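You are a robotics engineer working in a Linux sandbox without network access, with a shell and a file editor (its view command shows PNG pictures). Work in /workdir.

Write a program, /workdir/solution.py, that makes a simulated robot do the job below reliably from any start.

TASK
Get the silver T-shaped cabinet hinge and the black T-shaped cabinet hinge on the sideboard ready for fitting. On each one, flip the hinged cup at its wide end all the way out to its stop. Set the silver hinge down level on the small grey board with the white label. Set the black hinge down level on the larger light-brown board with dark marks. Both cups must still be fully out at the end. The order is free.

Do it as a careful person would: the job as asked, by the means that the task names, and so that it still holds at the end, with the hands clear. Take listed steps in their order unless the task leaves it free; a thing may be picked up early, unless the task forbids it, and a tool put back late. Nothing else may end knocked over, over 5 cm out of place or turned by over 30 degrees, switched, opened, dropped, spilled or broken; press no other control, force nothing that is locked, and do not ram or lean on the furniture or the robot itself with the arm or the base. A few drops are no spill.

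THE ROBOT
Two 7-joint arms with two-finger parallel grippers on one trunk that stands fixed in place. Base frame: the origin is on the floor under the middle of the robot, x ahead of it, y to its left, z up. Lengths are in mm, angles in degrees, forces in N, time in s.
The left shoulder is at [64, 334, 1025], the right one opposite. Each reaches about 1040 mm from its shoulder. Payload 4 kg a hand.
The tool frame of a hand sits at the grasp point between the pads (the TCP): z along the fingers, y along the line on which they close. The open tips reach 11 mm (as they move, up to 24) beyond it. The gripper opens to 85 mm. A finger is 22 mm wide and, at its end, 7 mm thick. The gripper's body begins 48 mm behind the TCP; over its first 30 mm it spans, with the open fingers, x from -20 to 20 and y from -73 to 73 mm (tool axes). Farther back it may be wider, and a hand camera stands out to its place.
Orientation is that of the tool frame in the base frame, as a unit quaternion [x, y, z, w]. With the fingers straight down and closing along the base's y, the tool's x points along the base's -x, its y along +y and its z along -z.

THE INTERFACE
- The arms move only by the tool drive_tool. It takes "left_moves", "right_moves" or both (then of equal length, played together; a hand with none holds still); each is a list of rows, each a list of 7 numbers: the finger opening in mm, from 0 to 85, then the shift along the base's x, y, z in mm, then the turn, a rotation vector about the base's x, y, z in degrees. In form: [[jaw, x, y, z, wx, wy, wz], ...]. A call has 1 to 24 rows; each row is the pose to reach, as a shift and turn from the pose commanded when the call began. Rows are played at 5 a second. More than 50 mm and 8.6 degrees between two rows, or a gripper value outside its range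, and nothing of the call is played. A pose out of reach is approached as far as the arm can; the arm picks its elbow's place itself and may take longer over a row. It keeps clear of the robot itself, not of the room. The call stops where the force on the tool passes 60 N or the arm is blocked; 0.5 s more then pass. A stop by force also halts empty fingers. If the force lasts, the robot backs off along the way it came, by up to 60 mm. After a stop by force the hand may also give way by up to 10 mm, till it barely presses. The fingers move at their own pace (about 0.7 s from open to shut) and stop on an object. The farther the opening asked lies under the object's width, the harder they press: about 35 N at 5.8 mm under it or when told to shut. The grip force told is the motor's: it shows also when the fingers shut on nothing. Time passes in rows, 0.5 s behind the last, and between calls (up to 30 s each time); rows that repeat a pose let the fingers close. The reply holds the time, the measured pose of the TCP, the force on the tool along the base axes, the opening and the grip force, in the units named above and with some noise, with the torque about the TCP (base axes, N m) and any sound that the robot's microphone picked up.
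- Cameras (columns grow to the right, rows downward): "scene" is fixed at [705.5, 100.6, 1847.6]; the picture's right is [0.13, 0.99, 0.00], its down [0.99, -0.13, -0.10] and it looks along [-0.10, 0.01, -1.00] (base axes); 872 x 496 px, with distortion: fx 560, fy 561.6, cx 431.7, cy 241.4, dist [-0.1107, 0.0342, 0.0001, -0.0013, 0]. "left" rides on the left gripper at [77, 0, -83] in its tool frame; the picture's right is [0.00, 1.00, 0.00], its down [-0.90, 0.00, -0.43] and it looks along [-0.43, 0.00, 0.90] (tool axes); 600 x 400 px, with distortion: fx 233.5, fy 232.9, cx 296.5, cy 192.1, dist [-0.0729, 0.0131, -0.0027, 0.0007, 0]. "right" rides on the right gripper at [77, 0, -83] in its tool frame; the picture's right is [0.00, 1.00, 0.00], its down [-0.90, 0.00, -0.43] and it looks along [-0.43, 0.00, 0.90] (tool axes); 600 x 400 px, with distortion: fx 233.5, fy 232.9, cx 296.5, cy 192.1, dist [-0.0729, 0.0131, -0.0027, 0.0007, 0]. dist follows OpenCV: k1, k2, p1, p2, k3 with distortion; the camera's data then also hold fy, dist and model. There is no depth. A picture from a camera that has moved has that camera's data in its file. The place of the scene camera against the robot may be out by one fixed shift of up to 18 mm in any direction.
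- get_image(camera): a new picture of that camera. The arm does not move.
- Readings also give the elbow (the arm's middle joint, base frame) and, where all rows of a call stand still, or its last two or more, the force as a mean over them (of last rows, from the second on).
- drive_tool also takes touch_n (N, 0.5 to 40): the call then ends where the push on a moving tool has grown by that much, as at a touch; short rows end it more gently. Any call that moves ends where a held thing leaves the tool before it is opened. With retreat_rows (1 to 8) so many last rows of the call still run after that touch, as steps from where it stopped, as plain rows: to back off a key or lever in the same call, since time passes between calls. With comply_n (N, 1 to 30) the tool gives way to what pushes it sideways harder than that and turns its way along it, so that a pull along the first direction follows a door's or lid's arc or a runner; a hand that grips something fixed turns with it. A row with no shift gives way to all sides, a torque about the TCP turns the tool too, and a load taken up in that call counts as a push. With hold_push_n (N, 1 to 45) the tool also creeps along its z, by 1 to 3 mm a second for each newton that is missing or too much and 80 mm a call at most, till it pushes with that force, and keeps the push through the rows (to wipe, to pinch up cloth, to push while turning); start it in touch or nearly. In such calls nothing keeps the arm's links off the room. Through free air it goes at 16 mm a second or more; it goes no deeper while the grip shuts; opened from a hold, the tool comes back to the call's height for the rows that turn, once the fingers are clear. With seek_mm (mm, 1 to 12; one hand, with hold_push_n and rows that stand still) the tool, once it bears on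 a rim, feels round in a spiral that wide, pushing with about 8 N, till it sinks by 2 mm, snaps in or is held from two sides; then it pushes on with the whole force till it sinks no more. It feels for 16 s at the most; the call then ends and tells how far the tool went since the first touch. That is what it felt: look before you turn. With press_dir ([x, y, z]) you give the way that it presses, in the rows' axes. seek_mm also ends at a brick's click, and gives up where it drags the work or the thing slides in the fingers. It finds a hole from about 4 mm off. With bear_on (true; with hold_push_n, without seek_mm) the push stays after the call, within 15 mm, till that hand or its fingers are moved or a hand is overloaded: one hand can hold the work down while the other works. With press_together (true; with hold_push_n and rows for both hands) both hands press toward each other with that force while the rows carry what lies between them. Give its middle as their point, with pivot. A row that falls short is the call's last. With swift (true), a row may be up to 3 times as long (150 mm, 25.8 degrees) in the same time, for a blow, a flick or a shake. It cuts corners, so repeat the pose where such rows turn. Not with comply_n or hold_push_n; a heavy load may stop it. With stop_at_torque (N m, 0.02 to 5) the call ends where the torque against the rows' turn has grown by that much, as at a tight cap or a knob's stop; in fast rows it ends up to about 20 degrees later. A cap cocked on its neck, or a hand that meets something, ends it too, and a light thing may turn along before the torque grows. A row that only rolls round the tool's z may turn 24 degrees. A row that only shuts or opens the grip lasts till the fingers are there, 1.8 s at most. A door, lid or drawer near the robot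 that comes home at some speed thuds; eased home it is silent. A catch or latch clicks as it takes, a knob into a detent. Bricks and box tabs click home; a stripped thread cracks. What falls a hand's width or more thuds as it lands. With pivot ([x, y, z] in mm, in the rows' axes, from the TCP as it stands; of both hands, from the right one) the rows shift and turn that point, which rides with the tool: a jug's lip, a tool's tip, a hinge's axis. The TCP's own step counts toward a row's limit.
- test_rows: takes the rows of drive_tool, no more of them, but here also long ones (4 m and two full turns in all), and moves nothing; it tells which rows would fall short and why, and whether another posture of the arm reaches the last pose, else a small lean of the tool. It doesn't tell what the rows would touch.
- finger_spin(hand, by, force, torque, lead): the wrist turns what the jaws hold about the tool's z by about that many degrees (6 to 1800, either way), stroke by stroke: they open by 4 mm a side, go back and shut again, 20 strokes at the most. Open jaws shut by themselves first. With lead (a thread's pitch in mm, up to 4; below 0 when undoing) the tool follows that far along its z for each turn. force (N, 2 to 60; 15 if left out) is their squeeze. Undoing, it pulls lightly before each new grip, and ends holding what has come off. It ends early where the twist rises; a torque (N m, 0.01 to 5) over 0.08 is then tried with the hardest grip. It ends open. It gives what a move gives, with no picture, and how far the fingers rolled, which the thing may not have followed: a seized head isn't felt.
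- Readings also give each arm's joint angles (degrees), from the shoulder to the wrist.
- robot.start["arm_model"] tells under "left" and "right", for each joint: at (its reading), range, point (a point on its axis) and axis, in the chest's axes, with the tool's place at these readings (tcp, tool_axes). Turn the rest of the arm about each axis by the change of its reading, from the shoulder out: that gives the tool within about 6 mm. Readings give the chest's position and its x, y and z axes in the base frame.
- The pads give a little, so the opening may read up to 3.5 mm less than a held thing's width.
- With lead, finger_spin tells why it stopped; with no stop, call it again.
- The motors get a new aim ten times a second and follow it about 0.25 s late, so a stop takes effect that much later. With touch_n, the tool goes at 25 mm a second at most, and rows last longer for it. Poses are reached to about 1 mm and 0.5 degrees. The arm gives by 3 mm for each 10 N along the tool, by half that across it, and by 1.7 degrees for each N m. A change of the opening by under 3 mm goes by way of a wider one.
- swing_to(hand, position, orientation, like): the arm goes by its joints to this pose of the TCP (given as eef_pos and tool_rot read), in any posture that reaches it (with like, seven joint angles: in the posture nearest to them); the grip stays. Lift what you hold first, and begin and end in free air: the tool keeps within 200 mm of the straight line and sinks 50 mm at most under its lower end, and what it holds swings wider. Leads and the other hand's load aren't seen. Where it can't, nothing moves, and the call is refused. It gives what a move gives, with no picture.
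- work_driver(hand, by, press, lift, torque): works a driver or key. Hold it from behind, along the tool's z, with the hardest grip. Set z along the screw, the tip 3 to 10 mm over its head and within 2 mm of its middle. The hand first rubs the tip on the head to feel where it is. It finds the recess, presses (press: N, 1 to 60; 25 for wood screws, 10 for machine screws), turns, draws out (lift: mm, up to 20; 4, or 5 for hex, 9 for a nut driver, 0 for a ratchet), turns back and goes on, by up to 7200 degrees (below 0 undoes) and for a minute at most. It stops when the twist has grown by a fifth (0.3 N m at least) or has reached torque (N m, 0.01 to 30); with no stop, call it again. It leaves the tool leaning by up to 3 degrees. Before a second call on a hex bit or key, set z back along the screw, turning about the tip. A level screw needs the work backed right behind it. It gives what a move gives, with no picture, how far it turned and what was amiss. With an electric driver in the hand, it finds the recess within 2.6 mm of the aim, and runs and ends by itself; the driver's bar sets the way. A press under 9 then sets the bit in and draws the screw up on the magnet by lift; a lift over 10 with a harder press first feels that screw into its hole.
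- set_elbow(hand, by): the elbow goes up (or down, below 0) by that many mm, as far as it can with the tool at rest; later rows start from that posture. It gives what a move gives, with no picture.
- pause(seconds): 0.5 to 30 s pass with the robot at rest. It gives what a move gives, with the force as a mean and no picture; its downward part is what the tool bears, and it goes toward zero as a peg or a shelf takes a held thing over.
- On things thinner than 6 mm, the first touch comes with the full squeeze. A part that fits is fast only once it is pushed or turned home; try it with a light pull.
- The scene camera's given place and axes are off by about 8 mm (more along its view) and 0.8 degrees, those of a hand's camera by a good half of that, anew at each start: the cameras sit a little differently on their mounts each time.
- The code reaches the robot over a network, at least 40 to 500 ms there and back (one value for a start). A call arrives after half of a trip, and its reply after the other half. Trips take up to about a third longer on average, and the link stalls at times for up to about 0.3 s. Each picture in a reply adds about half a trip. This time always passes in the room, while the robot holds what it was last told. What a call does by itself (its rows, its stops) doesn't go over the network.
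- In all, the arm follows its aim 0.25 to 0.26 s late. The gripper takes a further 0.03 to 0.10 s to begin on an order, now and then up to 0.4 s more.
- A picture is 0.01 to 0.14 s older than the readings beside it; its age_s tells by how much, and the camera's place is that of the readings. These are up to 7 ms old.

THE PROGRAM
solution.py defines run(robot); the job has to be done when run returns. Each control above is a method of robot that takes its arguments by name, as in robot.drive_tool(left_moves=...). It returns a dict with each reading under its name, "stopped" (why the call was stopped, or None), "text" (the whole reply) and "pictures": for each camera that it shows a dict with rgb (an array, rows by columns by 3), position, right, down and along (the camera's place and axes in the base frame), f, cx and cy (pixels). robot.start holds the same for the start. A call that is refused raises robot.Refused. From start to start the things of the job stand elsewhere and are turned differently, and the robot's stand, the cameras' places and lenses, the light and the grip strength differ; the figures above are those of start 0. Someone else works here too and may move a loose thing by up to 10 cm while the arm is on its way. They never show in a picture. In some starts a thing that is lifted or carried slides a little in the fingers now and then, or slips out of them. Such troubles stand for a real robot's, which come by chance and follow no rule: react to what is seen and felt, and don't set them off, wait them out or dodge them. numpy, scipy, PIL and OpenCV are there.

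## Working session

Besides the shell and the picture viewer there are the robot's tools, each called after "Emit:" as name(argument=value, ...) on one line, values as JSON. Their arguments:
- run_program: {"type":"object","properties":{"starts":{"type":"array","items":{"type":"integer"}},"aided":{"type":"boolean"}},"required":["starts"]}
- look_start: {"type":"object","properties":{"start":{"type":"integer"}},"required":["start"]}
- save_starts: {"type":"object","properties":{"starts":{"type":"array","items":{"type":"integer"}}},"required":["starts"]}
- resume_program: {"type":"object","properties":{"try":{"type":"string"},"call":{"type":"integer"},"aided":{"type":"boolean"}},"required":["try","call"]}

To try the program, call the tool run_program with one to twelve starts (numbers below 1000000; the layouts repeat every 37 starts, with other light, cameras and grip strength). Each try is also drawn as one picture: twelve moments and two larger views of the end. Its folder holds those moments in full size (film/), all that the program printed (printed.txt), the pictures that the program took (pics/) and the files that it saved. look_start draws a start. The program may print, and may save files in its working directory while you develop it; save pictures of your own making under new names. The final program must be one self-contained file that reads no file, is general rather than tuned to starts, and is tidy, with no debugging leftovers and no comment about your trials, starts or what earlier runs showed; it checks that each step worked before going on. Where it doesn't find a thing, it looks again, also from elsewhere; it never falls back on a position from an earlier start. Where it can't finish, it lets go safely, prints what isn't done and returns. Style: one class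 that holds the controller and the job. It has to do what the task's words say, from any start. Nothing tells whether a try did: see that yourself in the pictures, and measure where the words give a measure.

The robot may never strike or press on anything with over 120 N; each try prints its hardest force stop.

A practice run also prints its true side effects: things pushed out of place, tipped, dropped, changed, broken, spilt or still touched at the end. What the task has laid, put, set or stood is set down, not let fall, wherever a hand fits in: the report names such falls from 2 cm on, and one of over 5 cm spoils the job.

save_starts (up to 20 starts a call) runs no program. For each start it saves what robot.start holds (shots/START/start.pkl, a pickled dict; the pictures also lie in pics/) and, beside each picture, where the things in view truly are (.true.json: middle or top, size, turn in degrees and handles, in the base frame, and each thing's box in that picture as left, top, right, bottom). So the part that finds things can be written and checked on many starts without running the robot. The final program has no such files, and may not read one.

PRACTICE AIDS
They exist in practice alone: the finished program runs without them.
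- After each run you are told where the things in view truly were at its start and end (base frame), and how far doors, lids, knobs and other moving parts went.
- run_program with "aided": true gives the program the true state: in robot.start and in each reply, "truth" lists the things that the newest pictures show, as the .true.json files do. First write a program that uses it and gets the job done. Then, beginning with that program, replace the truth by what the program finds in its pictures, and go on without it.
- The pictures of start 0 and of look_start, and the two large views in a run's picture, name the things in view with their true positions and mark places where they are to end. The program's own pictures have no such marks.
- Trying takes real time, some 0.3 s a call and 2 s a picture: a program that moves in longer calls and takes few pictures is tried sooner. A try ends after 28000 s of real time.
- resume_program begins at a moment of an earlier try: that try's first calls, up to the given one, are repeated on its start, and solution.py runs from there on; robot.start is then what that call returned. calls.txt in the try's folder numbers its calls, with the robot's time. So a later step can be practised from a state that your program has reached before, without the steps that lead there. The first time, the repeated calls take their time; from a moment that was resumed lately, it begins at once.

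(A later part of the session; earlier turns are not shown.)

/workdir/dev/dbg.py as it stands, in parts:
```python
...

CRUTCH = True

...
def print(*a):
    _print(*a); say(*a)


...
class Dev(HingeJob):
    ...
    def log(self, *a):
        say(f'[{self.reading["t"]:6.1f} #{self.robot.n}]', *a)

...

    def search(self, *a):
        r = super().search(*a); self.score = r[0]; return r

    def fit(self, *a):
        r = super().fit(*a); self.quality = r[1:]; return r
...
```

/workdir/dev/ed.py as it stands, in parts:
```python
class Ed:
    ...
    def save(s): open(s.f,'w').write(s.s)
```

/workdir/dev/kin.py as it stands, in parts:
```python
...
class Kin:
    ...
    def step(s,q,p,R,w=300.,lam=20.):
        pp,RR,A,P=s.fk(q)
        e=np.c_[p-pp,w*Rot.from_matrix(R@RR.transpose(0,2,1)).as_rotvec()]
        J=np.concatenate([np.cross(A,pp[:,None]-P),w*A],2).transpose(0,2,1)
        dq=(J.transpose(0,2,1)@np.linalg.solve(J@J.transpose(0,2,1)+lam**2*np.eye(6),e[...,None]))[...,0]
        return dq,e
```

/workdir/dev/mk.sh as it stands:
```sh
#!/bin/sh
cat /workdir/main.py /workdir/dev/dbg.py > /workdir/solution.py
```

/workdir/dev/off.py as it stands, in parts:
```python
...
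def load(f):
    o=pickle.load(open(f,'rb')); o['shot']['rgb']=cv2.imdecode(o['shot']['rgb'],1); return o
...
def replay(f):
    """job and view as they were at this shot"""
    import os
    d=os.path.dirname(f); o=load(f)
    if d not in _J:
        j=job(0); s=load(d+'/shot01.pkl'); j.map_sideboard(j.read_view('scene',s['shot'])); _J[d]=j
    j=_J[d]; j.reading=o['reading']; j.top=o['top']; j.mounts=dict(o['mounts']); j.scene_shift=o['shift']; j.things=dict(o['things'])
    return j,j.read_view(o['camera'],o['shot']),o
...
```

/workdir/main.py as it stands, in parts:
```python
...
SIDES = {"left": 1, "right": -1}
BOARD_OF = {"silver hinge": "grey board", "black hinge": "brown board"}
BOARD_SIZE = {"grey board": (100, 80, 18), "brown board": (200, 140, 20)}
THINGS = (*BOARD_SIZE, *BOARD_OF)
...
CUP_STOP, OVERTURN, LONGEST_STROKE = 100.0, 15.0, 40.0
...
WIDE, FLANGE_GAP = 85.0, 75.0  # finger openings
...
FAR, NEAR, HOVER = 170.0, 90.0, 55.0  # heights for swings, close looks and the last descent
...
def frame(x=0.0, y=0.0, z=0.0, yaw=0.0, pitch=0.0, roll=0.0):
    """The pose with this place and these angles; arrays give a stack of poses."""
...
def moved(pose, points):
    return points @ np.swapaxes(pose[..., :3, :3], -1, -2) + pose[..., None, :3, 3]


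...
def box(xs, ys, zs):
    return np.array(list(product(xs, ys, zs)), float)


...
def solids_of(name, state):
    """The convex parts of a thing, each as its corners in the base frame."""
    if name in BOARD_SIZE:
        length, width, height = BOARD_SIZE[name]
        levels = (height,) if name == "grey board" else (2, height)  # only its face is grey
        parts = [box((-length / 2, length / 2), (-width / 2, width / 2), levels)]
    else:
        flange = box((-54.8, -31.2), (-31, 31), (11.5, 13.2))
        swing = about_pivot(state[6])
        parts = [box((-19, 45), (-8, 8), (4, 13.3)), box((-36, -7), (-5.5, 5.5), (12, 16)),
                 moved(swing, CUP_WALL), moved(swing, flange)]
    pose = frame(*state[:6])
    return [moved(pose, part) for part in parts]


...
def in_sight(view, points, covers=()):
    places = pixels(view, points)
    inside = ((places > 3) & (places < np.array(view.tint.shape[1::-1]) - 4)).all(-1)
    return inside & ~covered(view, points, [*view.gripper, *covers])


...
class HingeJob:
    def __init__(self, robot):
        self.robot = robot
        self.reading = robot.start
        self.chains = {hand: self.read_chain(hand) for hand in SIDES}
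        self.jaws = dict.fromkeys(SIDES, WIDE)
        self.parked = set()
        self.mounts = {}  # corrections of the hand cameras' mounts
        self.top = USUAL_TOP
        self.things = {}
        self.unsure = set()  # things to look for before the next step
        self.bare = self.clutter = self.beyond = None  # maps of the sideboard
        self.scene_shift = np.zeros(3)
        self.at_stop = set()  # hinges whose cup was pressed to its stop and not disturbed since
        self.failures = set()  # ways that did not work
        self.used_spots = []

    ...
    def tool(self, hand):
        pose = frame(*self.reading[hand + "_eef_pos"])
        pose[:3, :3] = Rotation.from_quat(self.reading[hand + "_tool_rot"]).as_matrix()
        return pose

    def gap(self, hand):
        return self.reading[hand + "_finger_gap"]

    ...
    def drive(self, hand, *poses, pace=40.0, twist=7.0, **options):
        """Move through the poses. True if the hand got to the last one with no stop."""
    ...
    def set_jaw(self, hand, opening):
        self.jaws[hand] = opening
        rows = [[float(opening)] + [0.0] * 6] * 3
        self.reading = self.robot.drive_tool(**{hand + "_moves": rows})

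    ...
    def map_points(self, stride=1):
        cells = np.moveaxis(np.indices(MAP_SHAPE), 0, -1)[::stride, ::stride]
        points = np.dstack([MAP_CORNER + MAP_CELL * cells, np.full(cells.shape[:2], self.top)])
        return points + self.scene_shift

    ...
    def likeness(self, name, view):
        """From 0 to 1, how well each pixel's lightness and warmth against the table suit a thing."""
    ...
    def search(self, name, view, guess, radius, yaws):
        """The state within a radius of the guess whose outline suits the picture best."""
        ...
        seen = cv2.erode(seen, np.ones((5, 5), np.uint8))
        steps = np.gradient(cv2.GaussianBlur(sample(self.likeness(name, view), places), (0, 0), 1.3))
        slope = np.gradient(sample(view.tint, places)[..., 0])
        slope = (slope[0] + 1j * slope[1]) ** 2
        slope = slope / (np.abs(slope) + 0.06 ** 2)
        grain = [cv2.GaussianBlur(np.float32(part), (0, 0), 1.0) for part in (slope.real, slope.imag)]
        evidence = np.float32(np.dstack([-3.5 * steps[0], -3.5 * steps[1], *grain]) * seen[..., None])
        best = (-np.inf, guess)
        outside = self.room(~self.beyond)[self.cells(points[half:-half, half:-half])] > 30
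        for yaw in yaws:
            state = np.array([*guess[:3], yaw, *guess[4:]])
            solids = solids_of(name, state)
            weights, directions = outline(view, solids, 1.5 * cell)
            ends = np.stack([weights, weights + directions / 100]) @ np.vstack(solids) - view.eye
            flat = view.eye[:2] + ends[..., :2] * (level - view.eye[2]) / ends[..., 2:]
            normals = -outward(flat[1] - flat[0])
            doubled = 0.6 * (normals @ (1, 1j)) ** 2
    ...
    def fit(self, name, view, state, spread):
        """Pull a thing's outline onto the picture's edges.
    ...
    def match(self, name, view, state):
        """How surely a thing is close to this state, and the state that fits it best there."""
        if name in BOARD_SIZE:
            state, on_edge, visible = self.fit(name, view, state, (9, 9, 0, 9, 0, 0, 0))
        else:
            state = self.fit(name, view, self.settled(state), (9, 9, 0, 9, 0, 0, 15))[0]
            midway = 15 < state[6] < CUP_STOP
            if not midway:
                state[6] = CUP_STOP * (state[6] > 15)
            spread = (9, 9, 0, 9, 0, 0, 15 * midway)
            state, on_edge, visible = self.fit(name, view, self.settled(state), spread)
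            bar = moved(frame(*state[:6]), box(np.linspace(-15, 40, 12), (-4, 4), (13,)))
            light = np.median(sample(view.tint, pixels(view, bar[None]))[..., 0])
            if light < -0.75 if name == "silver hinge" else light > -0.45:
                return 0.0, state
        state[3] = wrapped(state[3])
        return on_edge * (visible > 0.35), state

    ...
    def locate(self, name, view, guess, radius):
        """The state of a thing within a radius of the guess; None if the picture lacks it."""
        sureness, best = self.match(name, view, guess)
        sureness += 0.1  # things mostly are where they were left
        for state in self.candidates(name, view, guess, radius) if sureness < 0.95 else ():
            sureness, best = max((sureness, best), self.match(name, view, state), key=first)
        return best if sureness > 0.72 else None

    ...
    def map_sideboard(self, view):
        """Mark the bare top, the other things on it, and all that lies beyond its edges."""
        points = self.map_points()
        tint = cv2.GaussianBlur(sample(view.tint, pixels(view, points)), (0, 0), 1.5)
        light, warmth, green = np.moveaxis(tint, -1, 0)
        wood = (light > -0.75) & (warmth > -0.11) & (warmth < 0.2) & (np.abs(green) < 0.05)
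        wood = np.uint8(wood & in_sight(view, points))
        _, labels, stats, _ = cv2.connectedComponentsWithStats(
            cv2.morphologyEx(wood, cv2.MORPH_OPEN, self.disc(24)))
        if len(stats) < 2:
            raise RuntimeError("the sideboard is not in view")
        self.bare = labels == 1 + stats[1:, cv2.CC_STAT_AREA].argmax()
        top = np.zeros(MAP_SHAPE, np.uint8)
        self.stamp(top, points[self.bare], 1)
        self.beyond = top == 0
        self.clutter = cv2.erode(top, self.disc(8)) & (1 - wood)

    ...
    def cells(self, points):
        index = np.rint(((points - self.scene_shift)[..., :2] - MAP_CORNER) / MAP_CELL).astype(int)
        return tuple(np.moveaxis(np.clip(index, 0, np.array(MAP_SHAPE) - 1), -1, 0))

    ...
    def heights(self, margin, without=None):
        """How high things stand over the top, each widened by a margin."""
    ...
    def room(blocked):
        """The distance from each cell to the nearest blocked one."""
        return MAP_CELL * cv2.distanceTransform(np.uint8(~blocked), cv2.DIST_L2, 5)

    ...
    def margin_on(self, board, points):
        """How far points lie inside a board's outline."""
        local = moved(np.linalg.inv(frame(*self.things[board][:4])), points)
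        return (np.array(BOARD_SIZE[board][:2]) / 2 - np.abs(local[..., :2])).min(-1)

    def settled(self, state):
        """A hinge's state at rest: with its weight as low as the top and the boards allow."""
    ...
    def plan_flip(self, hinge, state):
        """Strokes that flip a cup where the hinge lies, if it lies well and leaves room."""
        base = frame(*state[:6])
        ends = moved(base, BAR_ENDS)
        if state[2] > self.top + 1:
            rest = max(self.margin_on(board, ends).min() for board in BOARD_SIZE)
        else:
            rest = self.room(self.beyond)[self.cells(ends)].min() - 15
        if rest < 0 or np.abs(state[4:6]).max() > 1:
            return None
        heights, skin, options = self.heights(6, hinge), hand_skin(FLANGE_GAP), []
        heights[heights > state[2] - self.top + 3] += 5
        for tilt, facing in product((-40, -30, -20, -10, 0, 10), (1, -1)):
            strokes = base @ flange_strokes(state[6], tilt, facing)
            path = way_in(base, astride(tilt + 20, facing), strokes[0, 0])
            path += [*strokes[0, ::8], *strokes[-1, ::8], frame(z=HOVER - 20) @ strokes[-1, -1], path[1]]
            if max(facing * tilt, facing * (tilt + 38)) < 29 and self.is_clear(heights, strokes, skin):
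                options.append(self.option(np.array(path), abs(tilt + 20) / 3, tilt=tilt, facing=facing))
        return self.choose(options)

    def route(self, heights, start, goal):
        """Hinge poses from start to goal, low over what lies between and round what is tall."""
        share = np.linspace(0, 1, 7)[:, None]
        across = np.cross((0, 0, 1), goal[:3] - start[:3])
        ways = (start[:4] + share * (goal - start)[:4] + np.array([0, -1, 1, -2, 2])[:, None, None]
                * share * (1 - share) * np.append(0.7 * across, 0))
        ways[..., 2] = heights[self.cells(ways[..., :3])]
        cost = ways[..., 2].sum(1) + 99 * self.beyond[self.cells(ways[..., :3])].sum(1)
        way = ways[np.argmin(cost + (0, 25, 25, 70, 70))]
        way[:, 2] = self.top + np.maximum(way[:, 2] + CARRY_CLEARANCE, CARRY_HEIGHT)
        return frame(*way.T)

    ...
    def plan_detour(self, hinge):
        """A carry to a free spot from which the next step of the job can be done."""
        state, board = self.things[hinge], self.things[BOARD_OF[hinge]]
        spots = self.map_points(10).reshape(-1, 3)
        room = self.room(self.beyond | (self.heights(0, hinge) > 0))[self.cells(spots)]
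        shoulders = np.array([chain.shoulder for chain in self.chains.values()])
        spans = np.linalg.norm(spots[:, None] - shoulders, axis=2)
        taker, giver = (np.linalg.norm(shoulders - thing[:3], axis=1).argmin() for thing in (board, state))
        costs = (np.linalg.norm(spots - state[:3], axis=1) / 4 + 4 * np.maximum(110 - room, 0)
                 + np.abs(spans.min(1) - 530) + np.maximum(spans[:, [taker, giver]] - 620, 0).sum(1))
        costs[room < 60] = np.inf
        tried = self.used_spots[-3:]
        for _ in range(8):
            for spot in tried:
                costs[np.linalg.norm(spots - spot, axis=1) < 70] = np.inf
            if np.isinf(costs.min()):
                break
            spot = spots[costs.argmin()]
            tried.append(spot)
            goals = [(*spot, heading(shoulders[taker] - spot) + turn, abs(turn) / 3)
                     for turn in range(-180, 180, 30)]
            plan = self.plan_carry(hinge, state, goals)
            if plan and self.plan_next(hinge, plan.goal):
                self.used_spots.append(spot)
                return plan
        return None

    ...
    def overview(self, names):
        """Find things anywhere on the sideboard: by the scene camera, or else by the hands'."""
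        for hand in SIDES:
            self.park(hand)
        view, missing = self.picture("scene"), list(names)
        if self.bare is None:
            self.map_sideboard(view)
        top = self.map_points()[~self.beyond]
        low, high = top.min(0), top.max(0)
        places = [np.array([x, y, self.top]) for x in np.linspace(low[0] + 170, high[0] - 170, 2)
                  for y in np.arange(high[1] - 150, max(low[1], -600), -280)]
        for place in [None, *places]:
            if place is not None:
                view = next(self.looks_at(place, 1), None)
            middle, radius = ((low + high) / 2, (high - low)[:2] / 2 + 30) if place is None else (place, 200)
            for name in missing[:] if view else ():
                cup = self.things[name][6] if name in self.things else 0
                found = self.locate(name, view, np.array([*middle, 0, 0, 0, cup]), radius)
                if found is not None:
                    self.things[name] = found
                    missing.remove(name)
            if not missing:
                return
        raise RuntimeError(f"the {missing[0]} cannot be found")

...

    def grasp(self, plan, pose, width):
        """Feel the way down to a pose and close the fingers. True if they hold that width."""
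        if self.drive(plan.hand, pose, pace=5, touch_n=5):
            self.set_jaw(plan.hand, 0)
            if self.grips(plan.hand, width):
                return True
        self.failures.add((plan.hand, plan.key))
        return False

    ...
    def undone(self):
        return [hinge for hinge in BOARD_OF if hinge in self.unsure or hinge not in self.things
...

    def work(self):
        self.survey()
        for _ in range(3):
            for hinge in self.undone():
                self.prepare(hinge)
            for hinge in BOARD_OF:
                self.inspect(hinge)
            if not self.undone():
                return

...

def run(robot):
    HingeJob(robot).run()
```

Emit:
run_program(starts=[5,6,7,8,9,10,11,12], aided=true)

```text
start 5: the program ran to its end; ended at 294 s after 134 calls; force stops 0; side effects: none; picture: runs/010_start5/film.png
truly, at the start (base frame, mm): cup hinge cup middle [511.0, 157.0, 927.0], turned to -0.0 degrees (shut 0.0, open 100.0); cup hinge middle [486.0, 110.0, 927.0], turned -118.0 degrees; board coupon middle [601.0, 103.0, 929.0], turned -156.0 degrees; cup hinge cup middle [464.0, -132.0, 927.0], turned to -0.0 degrees (shut 0.0, open 100.0); cup hinge middle [493.0, -177.0, 927.0], turned -58.0 degrees; rough beech front middle [928.0, -223.0, 930.0], turned 160.0 degrees; left case latch middle [587.0, -497.0, 934.0], turned to 100.0 degrees (shut 0.0, open 100.0)
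truly, at the end (base frame, mm): cup hinge cup middle [633.0, 115.0, 962.0], turned to 100.0 degrees (shut 0.0, open 100.0); cup hinge middle [588.0, 96.0, 945.0], turned -156.0 degrees; board coupon middle [601.0, 103.0, 929.0], turned -156.0 degrees; cup hinge cup middle [966.0, -224.0, 964.0], turned to 100.0 degrees (shut 0.0, open 100.0); cup hinge middle [917.0, -225.0, 947.0], turned -179.0 degrees; rough beech front middle [928.0, -223.0, 930.0], turned 160.0 degrees
truly, parts that move: cup hinge cup turns from 0 (shut) to 100 (open) degrees: -0 at the start, -0 to -0 on the way, -0 at the end; cup hinge cup turns from 0 (shut) to 100 (open) degrees: -0 at the start, -0 to -0 on the way, -0 at the end; left case latch turns from 0 (shut) to 100 (open) degrees: 100 at the start, 100 to 100 on the way, 100 at the end; tool case lid turns from 180 (shut) to 0 (open) degrees: -0 at the start, -0 to -0 on the way, -0 at the end; cup hinge cup turns from 0 (shut) to 100 (open) degrees: -0 at the start, -0 to -0 on the way, -0 at the end; cup hinge cup turns from 0 (shut) to 100 (open) degrees: 0 at the start, 0 to 0 on the way, 0 at the end; cup hinge cup turns from 0 (shut) to 100 (open) degrees: 36.6 at the start, 36.6 to 36.6 on the way, 36.6 at the end; cup hinge cup turns from 0 (shut) to 100 (open) degrees: 36.6 at the start, 36.6 to 36.6 on the way, 36.6 at the end

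start 6: the program ran to its end; ended at 335 s after 151 calls; force stops 0; side effects: none; picture: runs/010_start6/film.png
truly, at the start (base frame, mm): cup hinge cup middle [660.0, -64.0, 927.0], turned to -0.0 degrees (shut 0.0, open 100.0); cup hinge middle [612.0, -88.0, 927.0], turned -154.0 degrees; board coupon middle [558.0, -263.0, 929.0], turned -7.0 degrees; cup hinge cup middle [838.0, -332.0, 927.0], turned to -0.0 degrees (shut 0.0, open 100.0); cup hinge middle [797.0, -365.0, 927.0], turned -142.0 degrees; rough beech front middle [836.0, -123.0, 930.0], turned 98.0 degrees; left case latch middle [587.0, -497.0, 934.0], turned to 100.0 degrees (shut 0.0, open 100.0)
truly, at the end (base frame, mm): cup hinge cup middle [592.0, -267.0, 962.0], turned to 100.0 degrees (shut 0.0, open 100.0); cup hinge middle [543.0, -261.0, 945.0], turned 173.0 degrees; board coupon middle [558.0, -263.0, 929.0], turned -7.0 degrees; cup hinge cup middle [870.0, -138.0, 964.0], turned to 100.0 degrees (shut 0.0, open 100.0); cup hinge middle [824.0, -120.0, 947.0], turned 158.0 degrees; rough beech front middle [836.0, -123.0, 930.0], turned 98.0 degrees
truly, parts that move: cup hinge cup turns from 0 (shut) to 100 (open) degrees: -0 at the start, -0 to -0 on the way, 0 at the end; cup hinge cup turns from 0 (shut) to 100 (open) degrees: -0 at the start, -0 to -0 on the way, 0 at the end; left case latch turns from 0 (shut) to 100 (open) degrees: 100 at the start, 100 to 100 on the way, 100 at the end; right case latch turns from 0 (shut) to 100 (open) degrees: 100 at the start, 100 to 100 on the way, 100 at the end; tool case lid turns from 180 (shut) to 0 (open) degrees: -0 at the start, -0 to -0 on the way, -0 at the end; cup hinge cup turns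 from 0 (shut) to 100 (open) degrees: 0 at the start, 0 to 0 on the way, 0 at the end; cup hinge cup turns from 0 (shut) to 100 (open) degrees: 0 at the start, 0 to 0 on the way, 0 at the end; cup hinge cup turns from 0 (shut) to 100 (open) degrees: -0 at the start, -0 to -0 on the way, -0 at the end

start 7: the program ran to its end; ended at 287 s after 131 calls; force stops 0; side effects: none; picture: runs/010_start7/film.png
truly, at the start (base frame, mm): cup hinge cup middle [615.0, 246.0, 927.0], turned to -0.0 degrees (shut 0.0, open 100.0); cup hinge middle [576.0, 210.0, 927.0], turned -138.0 degrees; board coupon middle [487.0, 186.0, 929.0], turned -85.0 degrees; cup hinge cup middle [755.0, 161.0, 927.0], turned to -0.0 degrees (shut 0.0, open 100.0); cup hinge middle [791.0, 122.0, 927.0], turned -47.0 degrees; rough beech front middle [789.0, -118.0, 930.0], turned -124.0 degrees
truly, at the end (base frame, mm): cup hinge cup middle [485.0, 220.0, 962.0], turned to 100.0 degrees (shut 0.0, open 100.0); cup hinge middle [490.0, 171.0, 945.0], turned -85.0 degrees; board coupon middle [487.0, 186.0, 929.0], turned -85.0 degrees; cup hinge cup middle [820.0, -96.0, 964.0], turned to 100.0 degrees (shut 0.0, open 100.0); cup hinge middle [780.0, -125.0, 947.0], turned -144.0 degrees; rough beech front middle [789.0, -118.0, 930.0], turned -124.0 degrees
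truly, parts that move: cup hinge cup turns from 0 (shut) to 100 (open) degrees: -0 at the start, -0 to -0 on the way, -0 at the end; cup hinge cup turns from 0 (shut) to 100 (open) degrees: -0 at the start, -0 to -0 on the way, 0 at the end; cup hinge cup turns from 0 (shut) to 100 (open) degrees: -0 at the start, -0 to -0 on the way, -0 at the end; cup hinge cup turns from 0 (shut) to 100 (open) degrees: 36.4 at the start, 36.4 to 36.5 on the way, 36.5 at the end; cup hinge cup turns from 0 (shut) to 100 (open) degrees: 36.6 at the start, 36.6 to 36.6 on the way, 36.6 at the end; cup hinge cup turns from 0 (shut) to 100 (open) degrees: 74.9 at the start, 74.9 to 74.9 on the way, 74.9 at the end; cup hinge cup turns from 0 (shut) to 100 (open) degrees: 74.9 at the start, 74.9 to 100 on the way, 100 at the end; cup hinge cup turns from 0 (shut) to 100 (open) degrees: 100 at the start, 100 to 100 on the way, 100 at the end

start 8: the program ran to its end; ended at 321 s after 149 calls; force stops 0; side effects: none; picture: runs/010_start8/film.png
truly, at the start (base frame, mm): cup hinge cup middle [553.0, 191.0, 927.0], turned to -0.0 degrees (shut 0.0, open 100.0); cup hinge middle [601.0, 169.0, 927.0], turned -25.0 degrees; board coupon middle [794.0, -147.0, 929.0], turned 125.0 degrees; cup hinge cup middle [668.0, -60.0, 927.0], turned to -0.0 degrees (shut 0.0, open 100.0); cup hinge middle [643.0, -107.0, 927.0], turned -118.0 degrees; rough beech front middle [882.0, 42.0, 930.0], turned 87.0 degrees; left case latch middle [587.0, -497.0, 934.0], turned to 100.0 degrees (shut 0.0, open 100.0)
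truly, at the end (base frame, mm): cup hinge cup middle [824.0, -170.0, 962.0], turned to 100.0 degrees (shut 0.0, open 100.0); cup hinge middle [784.0, -141.0, 945.0], turned 144.0 degrees; board coupon middle [794.0, -147.0, 929.0], turned 125.0 degrees; cup hinge cup middle [916.0, 57.0, 964.0], turned to 100.0 degrees (shut 0.0, open 100.0); cup hinge middle [871.0, 35.0, 947.0], turned -153.0 degrees; rough beech front middle [882.0, 42.0, 930.0], turned 87.0 degrees
truly, parts that move: cup hinge cup turns from 0 (shut) to 100 (open) degrees: -0 at the start, -0 to -0 on the way, -0 at the end; cup hinge cup turns from 0 (shut) to 100 (open) degrees: -0 at the start, -0 to -0 on the way, -0 at the end; left case latch turns from 0 (shut) to 100 (open) degrees: 100 at the start, 100 to 100 on the way, 100 at the end; cup hinge cup turns from 0 (shut) to 100 (open) degrees: -0 at the start, -0 to -0 on the way, -0 at the end; cup hinge cup turns from 0 (shut) to 100 (open) degrees: -0 at the start, -0 to -0 on the way, -0 at the end; cup hinge cup turns from 0 (shut) to 100 (open) degrees: -0 at the start, -0 to -0 on the way, -0 at the end; cup hinge cup turns from 0 (shut) to 100 (open) degrees: -0 at the start, -0 to 74 on the way, 74 at the end; cup hinge cup turns from 0 (shut) to 100 (open) degrees: 0 at the start, 0 to 0 on the way, 0 at the end

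start 9: the program ran to its end; ended at 345 s after 152 calls; force stops 0; side effects: none; picture: runs/010_start9/film.png
truly, at the start (base frame, mm): cup hinge cup middle [481.0, 254.0, 927.0], turned to -0.0 degrees (shut 0.0, open 100.0); cup hinge middle [485.0, 201.0, 927.0], turned -85.0 degrees; board coupon middle [530.0, -25.0, 929.0], turned -124.0 degrees; cup hinge cup middle [632.0, 37.0, 927.0], turned to -0.0 degrees (shut 0.0, open 100.0); cup hinge middle [629.0, -16.0, 927.0], turned -93.0 degrees; rough beech front middle [792.0, 117.0, 930.0], turned 38.0 degrees
truly, at the end (base frame, mm): cup hinge cup middle [552.0, 6.0, 962.0], turned to 100.0 degrees (shut 0.0, open 100.0); cup hinge middle [525.0, -36.0, 945.0], turned -123.0 degrees; board coupon middle [530.0, -25.0, 929.0], turned -124.0 degrees; cup hinge cup middle [829.0, 129.0, 964.0], turned to 100.0 degrees (shut 0.0, open 100.0); cup hinge middle [782.0, 113.0, 947.0], turned -161.0 degrees; rough beech front middle [792.0, 117.0, 930.0], turned 38.0 degrees
truly, parts that move: cup hinge cup turns from 0 (shut) to 100 (open) degrees: -0 at the start, -0 to -0 on the way, 0 at the end; cup hinge cup turns from 0 (shut) to 100 (open) degrees: -0 at the start, -0 to -0 on the way, 0 at the end; cup hinge cup turns from 0 (shut) to 100 (open) degrees: 37.3 at the start, 37.3 to 37.3 on the way, 37.3 at the end; cup hinge cup turns from 0 (shut) to 100 (open) degrees: 72.2 at the start, 72.2 to 72.2 on the way, 72.2 at the end; cup hinge cup turns from 0 (shut) to 100 (open) degrees: 72.2 at the start, 72.2 to 100 on the way, 100 at the end; cup hinge cup turns from 0 (shut) to 100 (open) degrees: 72.2 at the start, 72.2 to 72.2 on the way, 72.2 at the end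; cup hinge cup turns from 0 (shut) to 100 (open) degrees: 100 at the start, 100 to 100 on the way, 100 at the end; cup hinge cup turns from 0 (shut) to 100 (open) degrees: 100 at the start, 100 to 100 on the way, 100 at the end

start 10: the program ran to its end; ended at 280 s after 146 calls; force stops 0; side effects: none; picture: runs/010_start10/film.png
truly, at the start (base frame, mm): cup hinge cup middle [232.0, 564.0, 927.0], turned to -0.0 degrees (shut 0.0, open 100.0); cup hinge middle [280.0, 587.0, 927.0], turned 25.0 degrees; board coupon middle [372.0, 524.0, 929.0], turned 83.0 degrees; cup hinge cup middle [543.0, 381.0, 927.0], turned to -0.0 degrees (shut 0.0, open 100.0); cup hinge middle [592.0, 401.0, 927.0], turned 23.0 degrees; rough beech front middle [664.0, 736.0, 930.0], turned -45.0 degrees; left case latch middle [731.0, 99.0, 934.0], turned to 100.0 degrees (shut 0.0, open 100.0)
truly, at the end (base frame, mm): cup hinge cup middle [368.0, 489.0, 962.0], turned to 100.0 degrees (shut 0.0, open 100.0); cup hinge middle [374.0, 538.0, 945.0], turned 83.0 degrees; board coupon middle [372.0, 524.0, 929.0], turned 83.0 degrees; cup hinge cup middle [703.0, 733.0, 964.0], turned to 100.0 degrees (shut 0.0, open 100.0); cup hinge middle [654.0, 737.0, 947.0], turned 175.0 degrees; rough beech front middle [664.0, 736.0, 930.0], turned -45.0 degrees
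truly, parts that move: cup hinge cup turns from 0 (shut) to 100 (open) degrees: -0 at the start, -0 to 74.6 on the way, 74.6 at the end; cup hinge cup turns from 0 (shut) to 100 (open) degrees: -0 at the start, -0 to -0 on the way, -0 at the end; left case latch turns from 0 (shut) to 100 (open) degrees: 100 at the start, 100 to 100 on the way, 100 at the end; cup hinge cup turns from 0 (shut) to 100 (open) degrees: 36.9 at the start, 36.9 to 37.2 on the way, 37.2 at the end; cup hinge cup turns from 0 (shut) to 100 (open) degrees: 37.2 at the start, 37.2 to 37.2 on the way, 37.2 at the end; cup hinge cup turns from 0 (shut) to 100 (open) degrees: 74.5 at the start, 74.5 to 74.5 on the way, 74.5 at the end; cup hinge cup turns from 0 (shut) to 100 (open) degrees: 74.6 at the start, 74.6 to 74.6 on the way, 74.6 at the end; cup hinge cup turns from 0 (shut) to 100 (open) degrees: 100 at the start, 100 to 100 on the way, 100 at the end

start 11: the program ran to its end; ended at 255 s after 126 calls; force stops 0; side effects: none; picture: runs/010_start11/film.png
truly, at the start (base frame, mm): cup hinge cup middle [480.0, 334.0, 927.0], turned to -0.0 degrees (shut 0.0, open 100.0); cup hinge middle [471.0, 281.0, 927.0], turned -99.0 degrees; board coupon middle [753.0, 27.0, 929.0], turned -59.0 degrees; cup hinge cup middle [519.0, 182.0, 927.0], turned to -0.0 degrees (shut 0.0, open 100.0); cup hinge middle [531.0, 131.0, 927.0], turned -76.0 degrees; rough beech front middle [693.0, 212.0, 930.0], turned -9.0 degrees
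truly, at the end (base frame, mm): cup hinge cup middle [724.0, 49.0, 962.0], turned to 100.0 degrees (shut 0.0, open 100.0); cup hinge middle [763.0, 19.0, 945.0], turned -38.0 degrees; board coupon middle [753.0, 27.0, 929.0], turned -59.0 degrees; cup hinge cup middle [671.0, 241.0, 964.0], turned to 100.0 degrees (shut 0.0, open 100.0); cup hinge middle [703.0, 203.0, 947.0], turned -50.0 degrees; rough beech front middle [693.0, 212.0, 930.0], turned -9.0 degrees
truly, parts that move: cup hinge cup turns from 0 (shut) to 100 (open) degrees: -0 at the start, -0 to -0 on the way, -0 at the end; cup hinge cup turns from 0 (shut) to 100 (open) degrees: -0 at the start, -0 to -0 on the way, -0 at the end; cup hinge cup turns from 0 (shut) to 100 (open) degrees: -0 at the start, -0 to -0 on the way, -0 at the end; cup hinge cup turns from 0 (shut) to 100 (open) degrees: 0.1 at the start, 0.1 to 0.1 on the way, 0.1 at the end; cup hinge cup turns from 0 (shut) to 100 (open) degrees: 0.1 at the start, 0.1 to 0.1 on the way, 0.1 at the end; cup hinge cup turns from 0 (shut) to 100 (open) degrees: 0.1 at the start, 0.1 to 0.1 on the way, 0.1 at the end; cup hinge cup turns from 0 (shut) to 100 (open) degrees: 36.8 at the start, 36.8 to 36.8 on the way, 36.8 at the end; cup hinge cup turns from 0 (shut) to 100 (open) degrees: 36.8 at the start, 36.8 to 36.8 on the way, 36.8 at the end

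start 12: the program ran to its end; ended at 305 s after 133 calls; force stops 0; side effects: none; picture: runs/010_start12/film.png
truly, at the start (base frame, mm): cup hinge cup middle [536.0, 102.0, 927.0], turned to -0.0 degrees (shut 0.0, open 100.0); cup hinge middle [565.0, 57.0, 927.0], turned -58.0 degrees; board coupon middle [717.0, -83.0, 929.0], turned -58.0 degrees; cup hinge cup middle [440.0, 24.0, 927.0], turned to -0.0 degrees (shut 0.0, open 100.0); cup hinge middle [473.0, -17.0, 927.0], turned -51.0 degrees; rough beech front middle [888.0, -112.0, 930.0], turned -72.0 degrees; left case latch middle [587.0, -397.0, 934.0], turned to 100.0 degrees (shut 0.0, open 100.0); hex socket middle [760.0, -380.0, 936.0], turned -90.0 degrees
truly, at the end (base frame, mm): cup hinge cup middle [699.0, -53.0, 962.0], turned to 100.0 degrees (shut 0.0, open 100.0); cup hinge middle [725.0, -94.0, 945.0], turned -58.0 degrees; board coupon middle [717.0, -83.0, 929.0], turned -58.0 degrees; cup hinge cup middle [924.0, -106.0, 964.0], turned to 100.0 degrees (shut 0.0, open 100.0); cup hinge middle [875.0, -113.0, 947.0], turned -172.0 degrees; rough beech front middle [888.0, -112.0, 930.0], turned -72.0 degrees
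truly, parts that move: cup hinge cup turns from 0 (shut) to 100 (open) degrees: -0 at the start, -0 to -0 on the way, -0 at the end; cup hinge cup turns from 0 (shut) to 100 (open) degrees: -0 at the start, -0 to -0 on the way, -0 at the end; left case latch turns from 0 (shut) to 100 (open) degrees: 100 at the start, 100 to 100 on the way, 100 at the end; tool case lid turns from 180 (shut) to 0 (open) degrees: -0 at the start, -0 to -0 on the way, -0 at the end; cup hinge cup turns from 0 (shut) to 100 (open) degrees: 0 at the start, 0 to 0 on the way, 0 at the end; cup hinge cup turns from 0 (shut) to 100 (open) degrees: 36.4 at the start, 36.4 to 36.6 on the way, 36.6 at the end; cup hinge cup turns from 0 (shut) to 100 (open) degrees: 36.6 at the start, 36.6 to 36.6 on the way, 36.6 at the end; cup hinge cup turns from 0 (shut) to 100 (open) degrees: 74.8 at the start, 74.8 to 74.8 on the way, 74.8 at the end
```

```bash
cd /workdir && cat > dev/sum.sh <<'EOF'
#!/bin/sh
for d in $(ls -dv runs/$1_*); do echo "== $d $(grep -c FLIP $d/log.txt)F $(grep -c CARRY $d/log.txt)C $(ls $d/shot*.pkl | wc -l)shots $(grep -o 'top [0-9.]*' $d/log.txt) $(grep -o 'END.*' $d/log.txt)"; grep -e '????' -e 'grasp F' -e '!!' -e ': None' -e TILT -e Trouble -e 'Not done' -e Error -e ' swing ' $d/log.txt | cut -c1-${2:-170}; done
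EOF
sh dev/sum.sh 010; grep -h 'set down' runs/010*/log.txt | cut -c16-100 | head -30
```

```text
== runs/010_start5 2F 3C 20shots top 920.7 END real 475 cpu 44
[ 105.3 #33]     grasp False 0.0 32.0 off [-0.7  0.  -1.3] None
[ 111.2 #38]   shot8 silver hinge: None 0.05 v1.0 wide 0.69 v0.7  ???? true [551.8 188.  920.  -89.    0.    0.   -0. ]
== runs/010_start6 2F 4C 21shots top 919.7 END real 555 cpu 50
== runs/010_start7 2F 3C 19shots top 920.8 END real 469 cpu 36
== runs/010_start8 2F 4C 21shots top 920.7 END real 548 cpu 56
== runs/010_start9 2F 3C 24shots top 921.1 END real 563 cpu 42
== runs/010_start10 2F 4C 21shots top 919.9 END real 471 cpu 56
   !! #111 drive_tool t=224.8 stopped in row 8 (left hand): the held thing left the tool; the comman []
== runs/010_start11 3F 2C 19shots top 920.0 END real 421 cpu 55
[  15.7 #3]   shot1 brown board: None 0.00 v1.0 wide 0.54 v1.0  ???? true [693. 212. 920.  -9.   0.   0.   0.]
[  80.4 #27]     grasp False 0.0 11.1 off [-2.4  1.8  2.4] None
== runs/010_start12 2F 3C 19shots top 919.4 END real 505 cpu 47
  set down: off [-0.7 -0.2 -0. ] [-0.4, 0.5, 0.6] 16.9 stopped in row 11
  set down: off [-0.4  0.4  0.7] [0.6, 0.1, 1.0] 17.1 stopped in row 11
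   set down: off [ 0.4 -0.4 -0.1] [-0.7, -0.5, 0.3] 16.6 stopped in row 14
  set down: off [ 1.1  0.  -0.4] [-0.4, -0.6, 6.2] 17.4 None
   set down: off [0.9 0.1 0.3] [-0.1, -0.2, -0.2] 17.2 stopped in row 13
  set down: off [ 0.2 -0.6 -1.7] [-0.6, 0.7, 4.4] 17.3 None
  set down: off [ 0.5 -0.1  0.3] [-0.2, -0.2, 0.9] 16.7 stopped in row 13
   set down: off [0.2 0.7 0.7] [0.4, -0.2, 0.7] 16.7 stopped in row 13
  set down: off [ 1.2 -0.7  1.3] [-0.1, -0.4, 1.4] 16.8 stopped in row 11
   set down: off [ 2.5 -0.5 -2.6] [0.4, 0.0, 3.8] 16.7 None
  set down: off [-0.3 -0.4 -0.6] [0.1, -0.3, -0.1] 16.9 stopped in row 12
  set down: off [-0.2 -1.   1.1] [0.9, 0.8, 1.0] 16.5 stopped in row 12
  set down: off [ 0.1  0.5 -2.7] [-0.1, 0.4, 5.5] 16.9 None
   set down: off [-0.2  0.1 -0.7] [1.1, -1.0, 5.0] 16.9 None
  set down: off [ 0.7 -0.1  0.4] [0.0, -0.7, 0.2] 16.7 stopped in row 12
  set down: off [ 0.2  0.8 -0.9] [0.2, -0.6, 0.3] 17.1 stopped in row 14
   set down: off [ 0.7  0.1 -0. ] [0.7, 0.1, 0.3] 16.7 stopped in row 14
  set down: off [ 0.2  0.7 10.8] [-0.5, 0.4, 0.5] 0.0 stopped in row 5 
  set down: off [ 1.   0.9 -1. ] [-1.0, -0.4, 6.1] 16.8 None
  set down: off [ 0.6 -0.5 -0.2] [-0.3, -0.2, 0.1] 16.5 stopped in row 14
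   set down: off [-0.7 -0.2  1.1] [-0.1, 0.2, -0.5] 16.8 stopped in row 15
  set down: off [ 0.5  0.7 -0.2] [0.8, -0.7, 0.6] 16.8 stopped in row 13
  set down: off [ 0.4 -0.4  0.5] [-0.1, -0.3, 0.9] 16.7 stopped in row 12
   set down: off [-1.3  0.4  1.5] [0.5, 0.9, 0.6] 17.6 stopped in row 13
```

```bash
cd /workdir && head -8 runs/010_start11/log.txt | cut -c1-170; python3 - <<'EOF'
from dev.off import *
j,v,o=replay('runs/010_start11/shot01.pkl')
im=o['shot']['rgb'][...,::-1].copy()
like=cv2.cvtColor(np.uint8(255*j.likeness('brown board',v)),cv2.COLOR_GRAY2BGR)
b=load('runs/010_start5/shot08.pkl')['shot']['rgb'][...,::-1]
cv2.imwrite('v.png',np.vstack([np.hstack([im,like]),np.hstack([cv2.resize(b,(872,581)),np.zeros((581,872,3),np.uint8)])]))
t=o['truth']['brown board']; g=t.copy(); g[:2]=(650,0)
print(j.search('brown board',v,g,400,range(0,180,9)), j.match('brown board',v,t))
EOF
```

```text
[  15.7 #3]   shot1 grey board: [746.8  23.  920.  122.2   0. ] 0.00 v1.0 wide 1.00 v1.0  err [ 0.3 -7.4  0. ] 1.2 cup 0
[  15.7 #3]   shot1 brown board: None 0.00 v1.0 wide 0.54 v1.0  ???? true [693. 212. 920.  -9.   0.   0.   0.]
[  15.7 #3]   shot1 silver hinge: [ 455.   293.5  920.7 -100.2   -4.8] 0.00 v1.0 wide 0.91 v1.0  err [  3.2 -17.8   0.7] -1.2 cup -5
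[  15.7 #3]   shot1 black hinge: [514.7 139.2 920.  -75.4   0. ] 0.00 v1.0 wide 0.98 v1.0  err [  1.  -13.9   0. ] 0.6 cup 0
[  42.6 #7]   shot2 grey board: [752.7  27.5 920.  121.3   0. ] 1.00 v1.0   err [-0.6 -0.   0. ] 0.3 cup 0
[  47.2 #11]   shot3 brown board: [693.  212.3 920.1  -9.2   0. ] 1.00 v1.0   err [-0.1  0.3  0.1] -0.2 cup 0
[  52.0 #15]   shot4 silver hinge: [473.7 294.1 920.  -98.7   0. ] 0.61 v1.0 wide 0.98 v1.0  err [-0.4  0.6 -0. ] 0.3 cup 0
[  52.0 #15]   shot4 black hinge: [527.8 144.  920.  -76.    0. ] 0.00 v1.0 wide 1.00 v1.0  err [-0.4  0.1 -0. ] -0.0 cup 0
(np.float32(1.0514786), array([683.33, 210.  , 920.  , 171.  ,   0.  ,   0.  ,   0.  ])) (np.float64(0.5524193548387096), array([685.9 , 212.76, 920.  ,  -8.42,   0.  ,   0.  ,   0.  ]))
```

View /workdir/v.png

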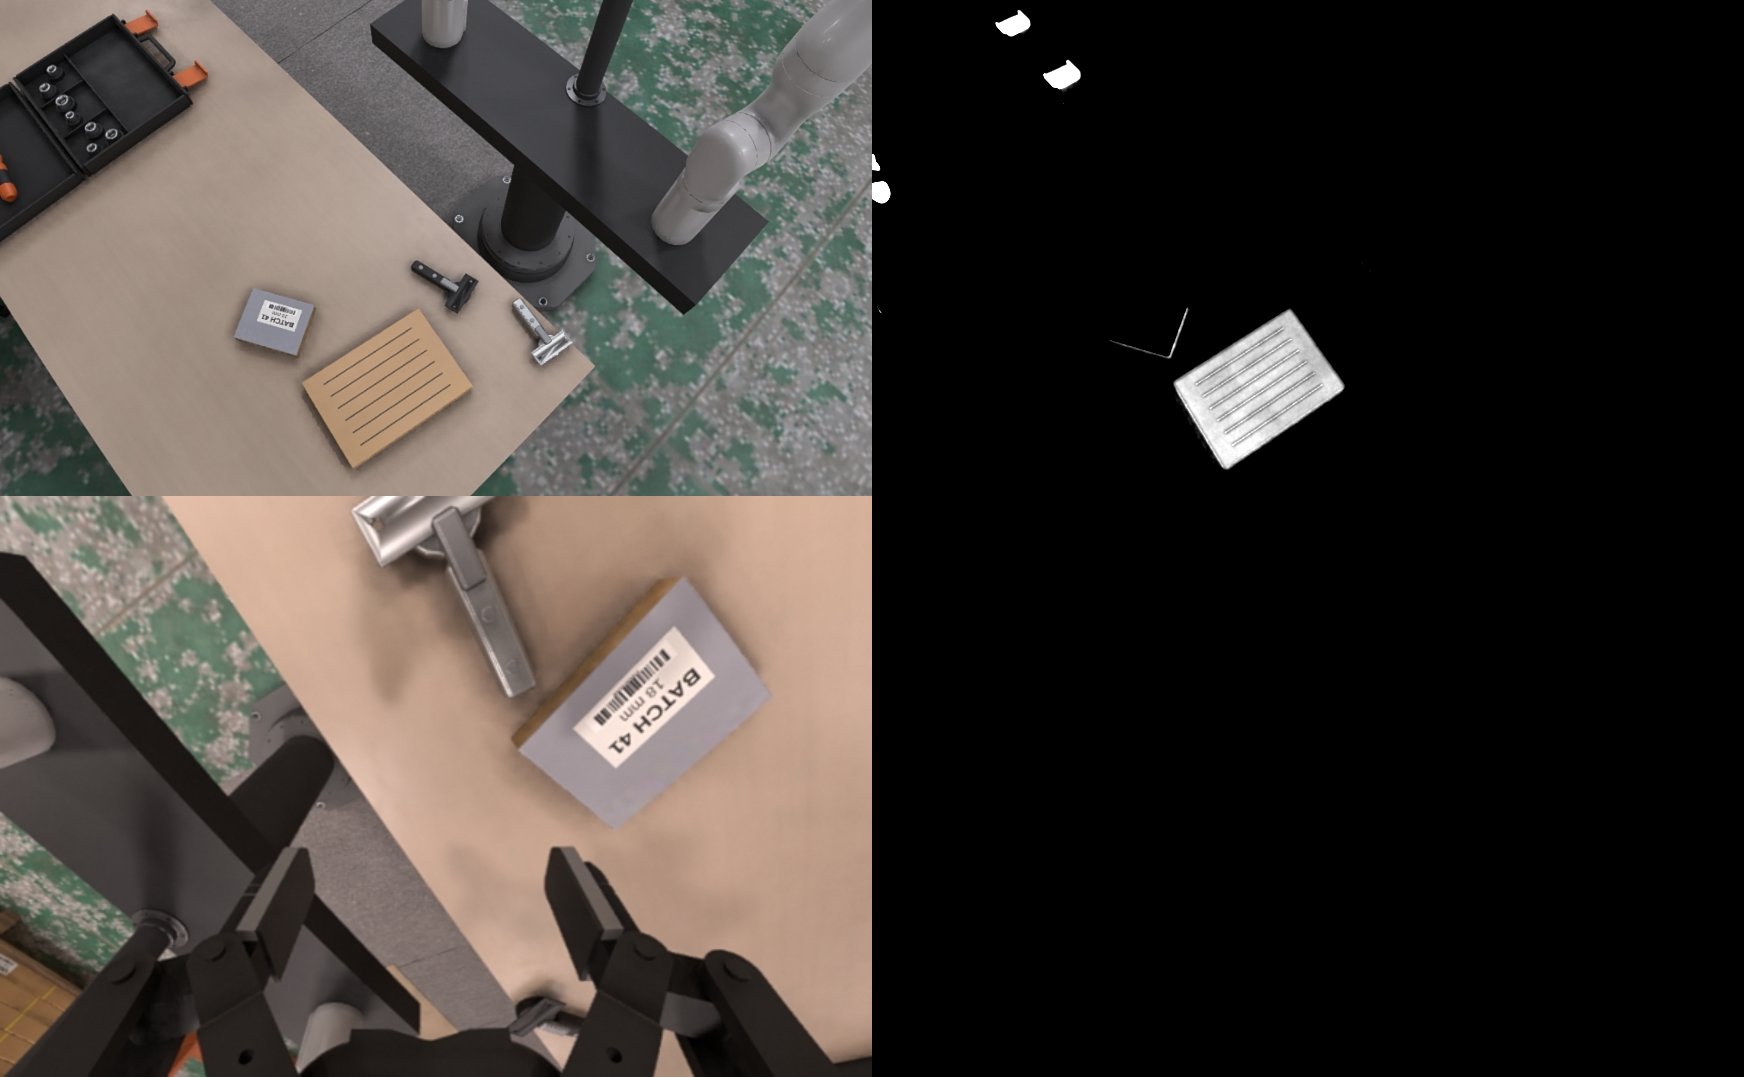

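```bash
cd /workdir && grep -n 'beyond' main.py | cut -c1-150 && python3 - <<'EOF'
from dev.ed import Ed
e=Ed()
e.cut('''        if name in BOARD_SIZE:
            state, on_edge, visible = self.fit(name, view, state, (9, 9, 0, 9, 0, 0, 0))''','''            bar = moved(frame(*state[:6]), box(np.linspace(-15''','''        if name in BOARD_SIZE:
            state = self.fit(name, view, state, (9, 9, 0, 9, 0, 0, 0))[0]
            _, on_edge, visible = self.fit(name, view, state, (20, 20, 20, 9, 0, 0, 0))
        else:
            spread = [9, 9, 0, 9, 0, 0, 15]
            for _ in range(2):
                state, on_edge, visible = self.fit(name, view, self.settled(state), spread)
                if not 15 < state[6] < CUP_STOP:  # the cup is at one of its ends
                    state[6], spread[6] = CUP_STOP * (state[6] > 15), 0
''')
e.rep('self.bare = self.clutter = self.beyond = None','self.bare = self.clutter = self.inland = None')
e.rep('outside = self.room(~self.beyond)[self.cells(points[half:-half, half:-half])] > 30','outside = self.inland[self.cells(points[half:-half, half:-half])] < -30')
e.rep('        self.beyond = top == 0\n','        self.inland = self.room(top == 0) - self.room(top > 0)\n')
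e.rep('"""Mark the bare top, the other things on it, and all that lies beyond its edges."""','"""Map the bare top, the other things on it, and how far inside its edges places lie."""')
e.rep('rest = self.room(self.beyond)[self.cells(ends)].min() - 15','rest = self.inland[self.cells(ends)].min() - 15')
e.rep('''        ways[..., 2] = heights[self.cells(ways[..., :3])]
        cost = ways[..., 2].sum(1) + 99 * self.beyond[self.cells(ways[..., :3])].sum(1)
''','''        cells = self.cells(ways[..., :3])
        ways[..., 2] = heights[cells]
        cost = (heights[cells] + 2 * np.maximum(60 - self.inland[cells], 0)).sum(1)
''')
e.rep('"""Hinge poses from start to goal, low over what lies between and round what is tall."""','"""Hinge poses from start to goal: low, round what is tall, and away from the edges."""')
e.rep('self.room(self.beyond | (self.heights(0, hinge) > 0))','self.room((self.inland < 0) | (self.heights(0, hinge) > 0))')
e.rep('top = self.map_points()[~self.beyond]','top = self.map_points()[self.inland > 0]')
e.cut('    def work(self):','def run(robot):','''    def let_go(self, hand):
        """Set down whatever a hand still holds, and lift the hand off it."""
        if self.jaws[hand] == 0:
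            self.drive(hand, frame(z=-80) @ self.tool(hand), pace=3, touch_n=8)
            self.set_jaw(hand, min(self.gap(hand) + 14, WIDE))
            self.drive(hand, frame(z=HOVER) @ self.tool(hand))

    def attempt(self, step, *details):
        """Take a step. If it cannot be finished, say why, let go and give False."""
        try:
            step(*details)
        except (RuntimeError, self.robot.Refused) as trouble:
            print(f"Trouble: {trouble}")
            for hand in SIDES:
                self.let_go(hand)
            return False
        return True

    def run(self):
        for _ in range(3 if self.attempt(self.survey) else 0):
            for hinge in self.undone():
                self.attempt(self.prepare, hinge)
            for hinge in BOARD_OF:
                self.attempt(self.inspect, hinge)
            if not self.undone():
                break
        for hand in SIDES:
            self.attempt(self.park, hand)
        for hinge in self.undone():
            print(f"Not done: the {hinge} is not seen on the {BOARD_OF[hinge]} with its cup out.")


''')
e.save()
s=open('dev/dbg.py').read()
s=s.replace("CRUTCH = True","CRUTCH = False\nDROPS = 2\nRNG = np.random.default_rng()")
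s=s.replace("    def grasp(self, plan, pose, width):","""    drops = {}

    def bring(self, hinge, plan, goal):
        start = self.things[hinge]
        if self.drops.get(hinge, 0) < DROPS and goal[2] > self.top and np.linalg.norm((start - goal)[:2]) > 30:
            self.drops[hinge] = self.drops.get(hinge, 0) + 1
            want = RNG.uniform(-45, 12); board = BOARD_OF[hinge]
            if self.margin_on(board, start[:3])[0] < want - 5:
                for share in np.arange(0, 1, 0.01):
                    mid = start + share * (goal - start)
                    if self.margin_on(board, mid[:3])[0] > want: break
                if super().bring(hinge, plan, mid):
                    self.set_jaw(plan.hand, plan.way.width + 9); self.set_jaw(plan.hand, 0)
                    self.log('    DROP at margin %.0f' % want, self.things[hinge][:4], self.gap(plan.hand))
                return False
        return super().bring(hinge, plan, goal)

    def grasp(self, plan, pose, width):""")
s=s.replace("""    def search(self, *a):
        r = super().search(*a); self.score = r[0]; return r

""","")
open('dev/dbg.py','w').write(s)
EOF
sed -i "s/-e TILT/-e TILT -e DROP/" dev/sum.sh; sh dev/mk.sh; cat > dev/t14.py <<'EOF'
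from dev.off import *
import glob
for f in sorted(glob.glob('runs/0*/shot01.pkl')):
    j,v,o=replay(f); j.things={}; top=j.map_points()[j.inland>0]; lo,hi=top.min(0),top.max(0); out=[]
    for n in THINGS:
        r=j.locate(n,v,np.array([*(lo+hi)/2,0,0,0,0]),(hi-lo)[:2]/2+30)
        if r is None: out.append('NONE'); continue
        j.things[n]=r; out.append('%.2f %2.0f'%(j.match(n,v,r)[0],np.linalg.norm((r-o['truth'][n])[:2])))
    print(f[5:16],out)
EOF
python3 -m dev.t14
```

```text
124:    """How far the finger tips stand beyond the TCP at this opening."""
307:        self.bare = self.clutter = self.beyond = None  # maps of the sideboard
608:        outside = self.room(~self.beyond)[self.cells(points[half:-half, half:-half])] > 30
736:        """Mark the bare top, the other things on it, and all that lies beyond its edges."""
749:        self.beyond = top == 0
849:            rest = self.room(self.beyond)[self.cells(ends)].min() - 15
869:        cost = ways[..., 2].sum(1) + 99 * self.beyond[self.cells(ways[..., :3])].sum(1)
922:        room = self.room(self.beyond | (self.heights(0, hinge) > 0))[self.cells(spots)]
977:        top = self.map_points()[~self.beyond]
008_start0/ ['1.00 11', '1.00 10', '1.00 10', '0.99 13']
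009_start1/ ['1.00 16', '1.00 14', '0.97 18', '0.99 18']
009_start2/ ['1.00 16', '1.00 11', '1.00 18', '0.99 15']
009_start3/ ['1.00 16', '1.00 12', '1.00  9', '1.00 13']
009_start4/ ['1.00 12', '1.00 13', '1.00 12', '0.98 10']
010_start10 ['1.00 12', '1.00  7', '1.00 13', '0.98 14']
010_start11 ['1.00  7', '1.00  7', '0.90 18', '0.97 14']
010_start12 ['1.00 14', '1.00 14', '1.00 15', '0.91 16']
010_start5/ ['1.00 19', '1.00 21', '1.00 18', '0.98 19']
010_start6/ ['1.00 17', '1.00 19', '1.00 18', '1.00 19']
010_start7/ ['1.00  6', '1.00 11', '0.99  4', '1.00  5']
010_start8/ ['1.00 11', '1.00 12', '0.95 14', '0.96 10']
010_start9/ ['1.00  4', '1.00  4', '1.00  4', '0.99  3']
```

```bash
cd /workdir && python3 - <<'EOF'
from dev.ed import Ed
e=Ed()
e.rep('self.bare = self.clutter = self.inland = None','self.bare = self.clutter = self.inland = self.off_top = None')
e.rep('outside = self.inland[self.cells(points[half:-half, half:-half])] < -30','outside = self.off_top[self.cells(points[half:-half, half:-half])]')
e.rep('        self.clutter = cv2.erode(top','        self.off_top = (self.inland < -30) & in_sight(view, points)\n        self.clutter = cv2.erode(top')
e.save()
EOF
sh dev/mk.sh
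```

```text
(no output)
```

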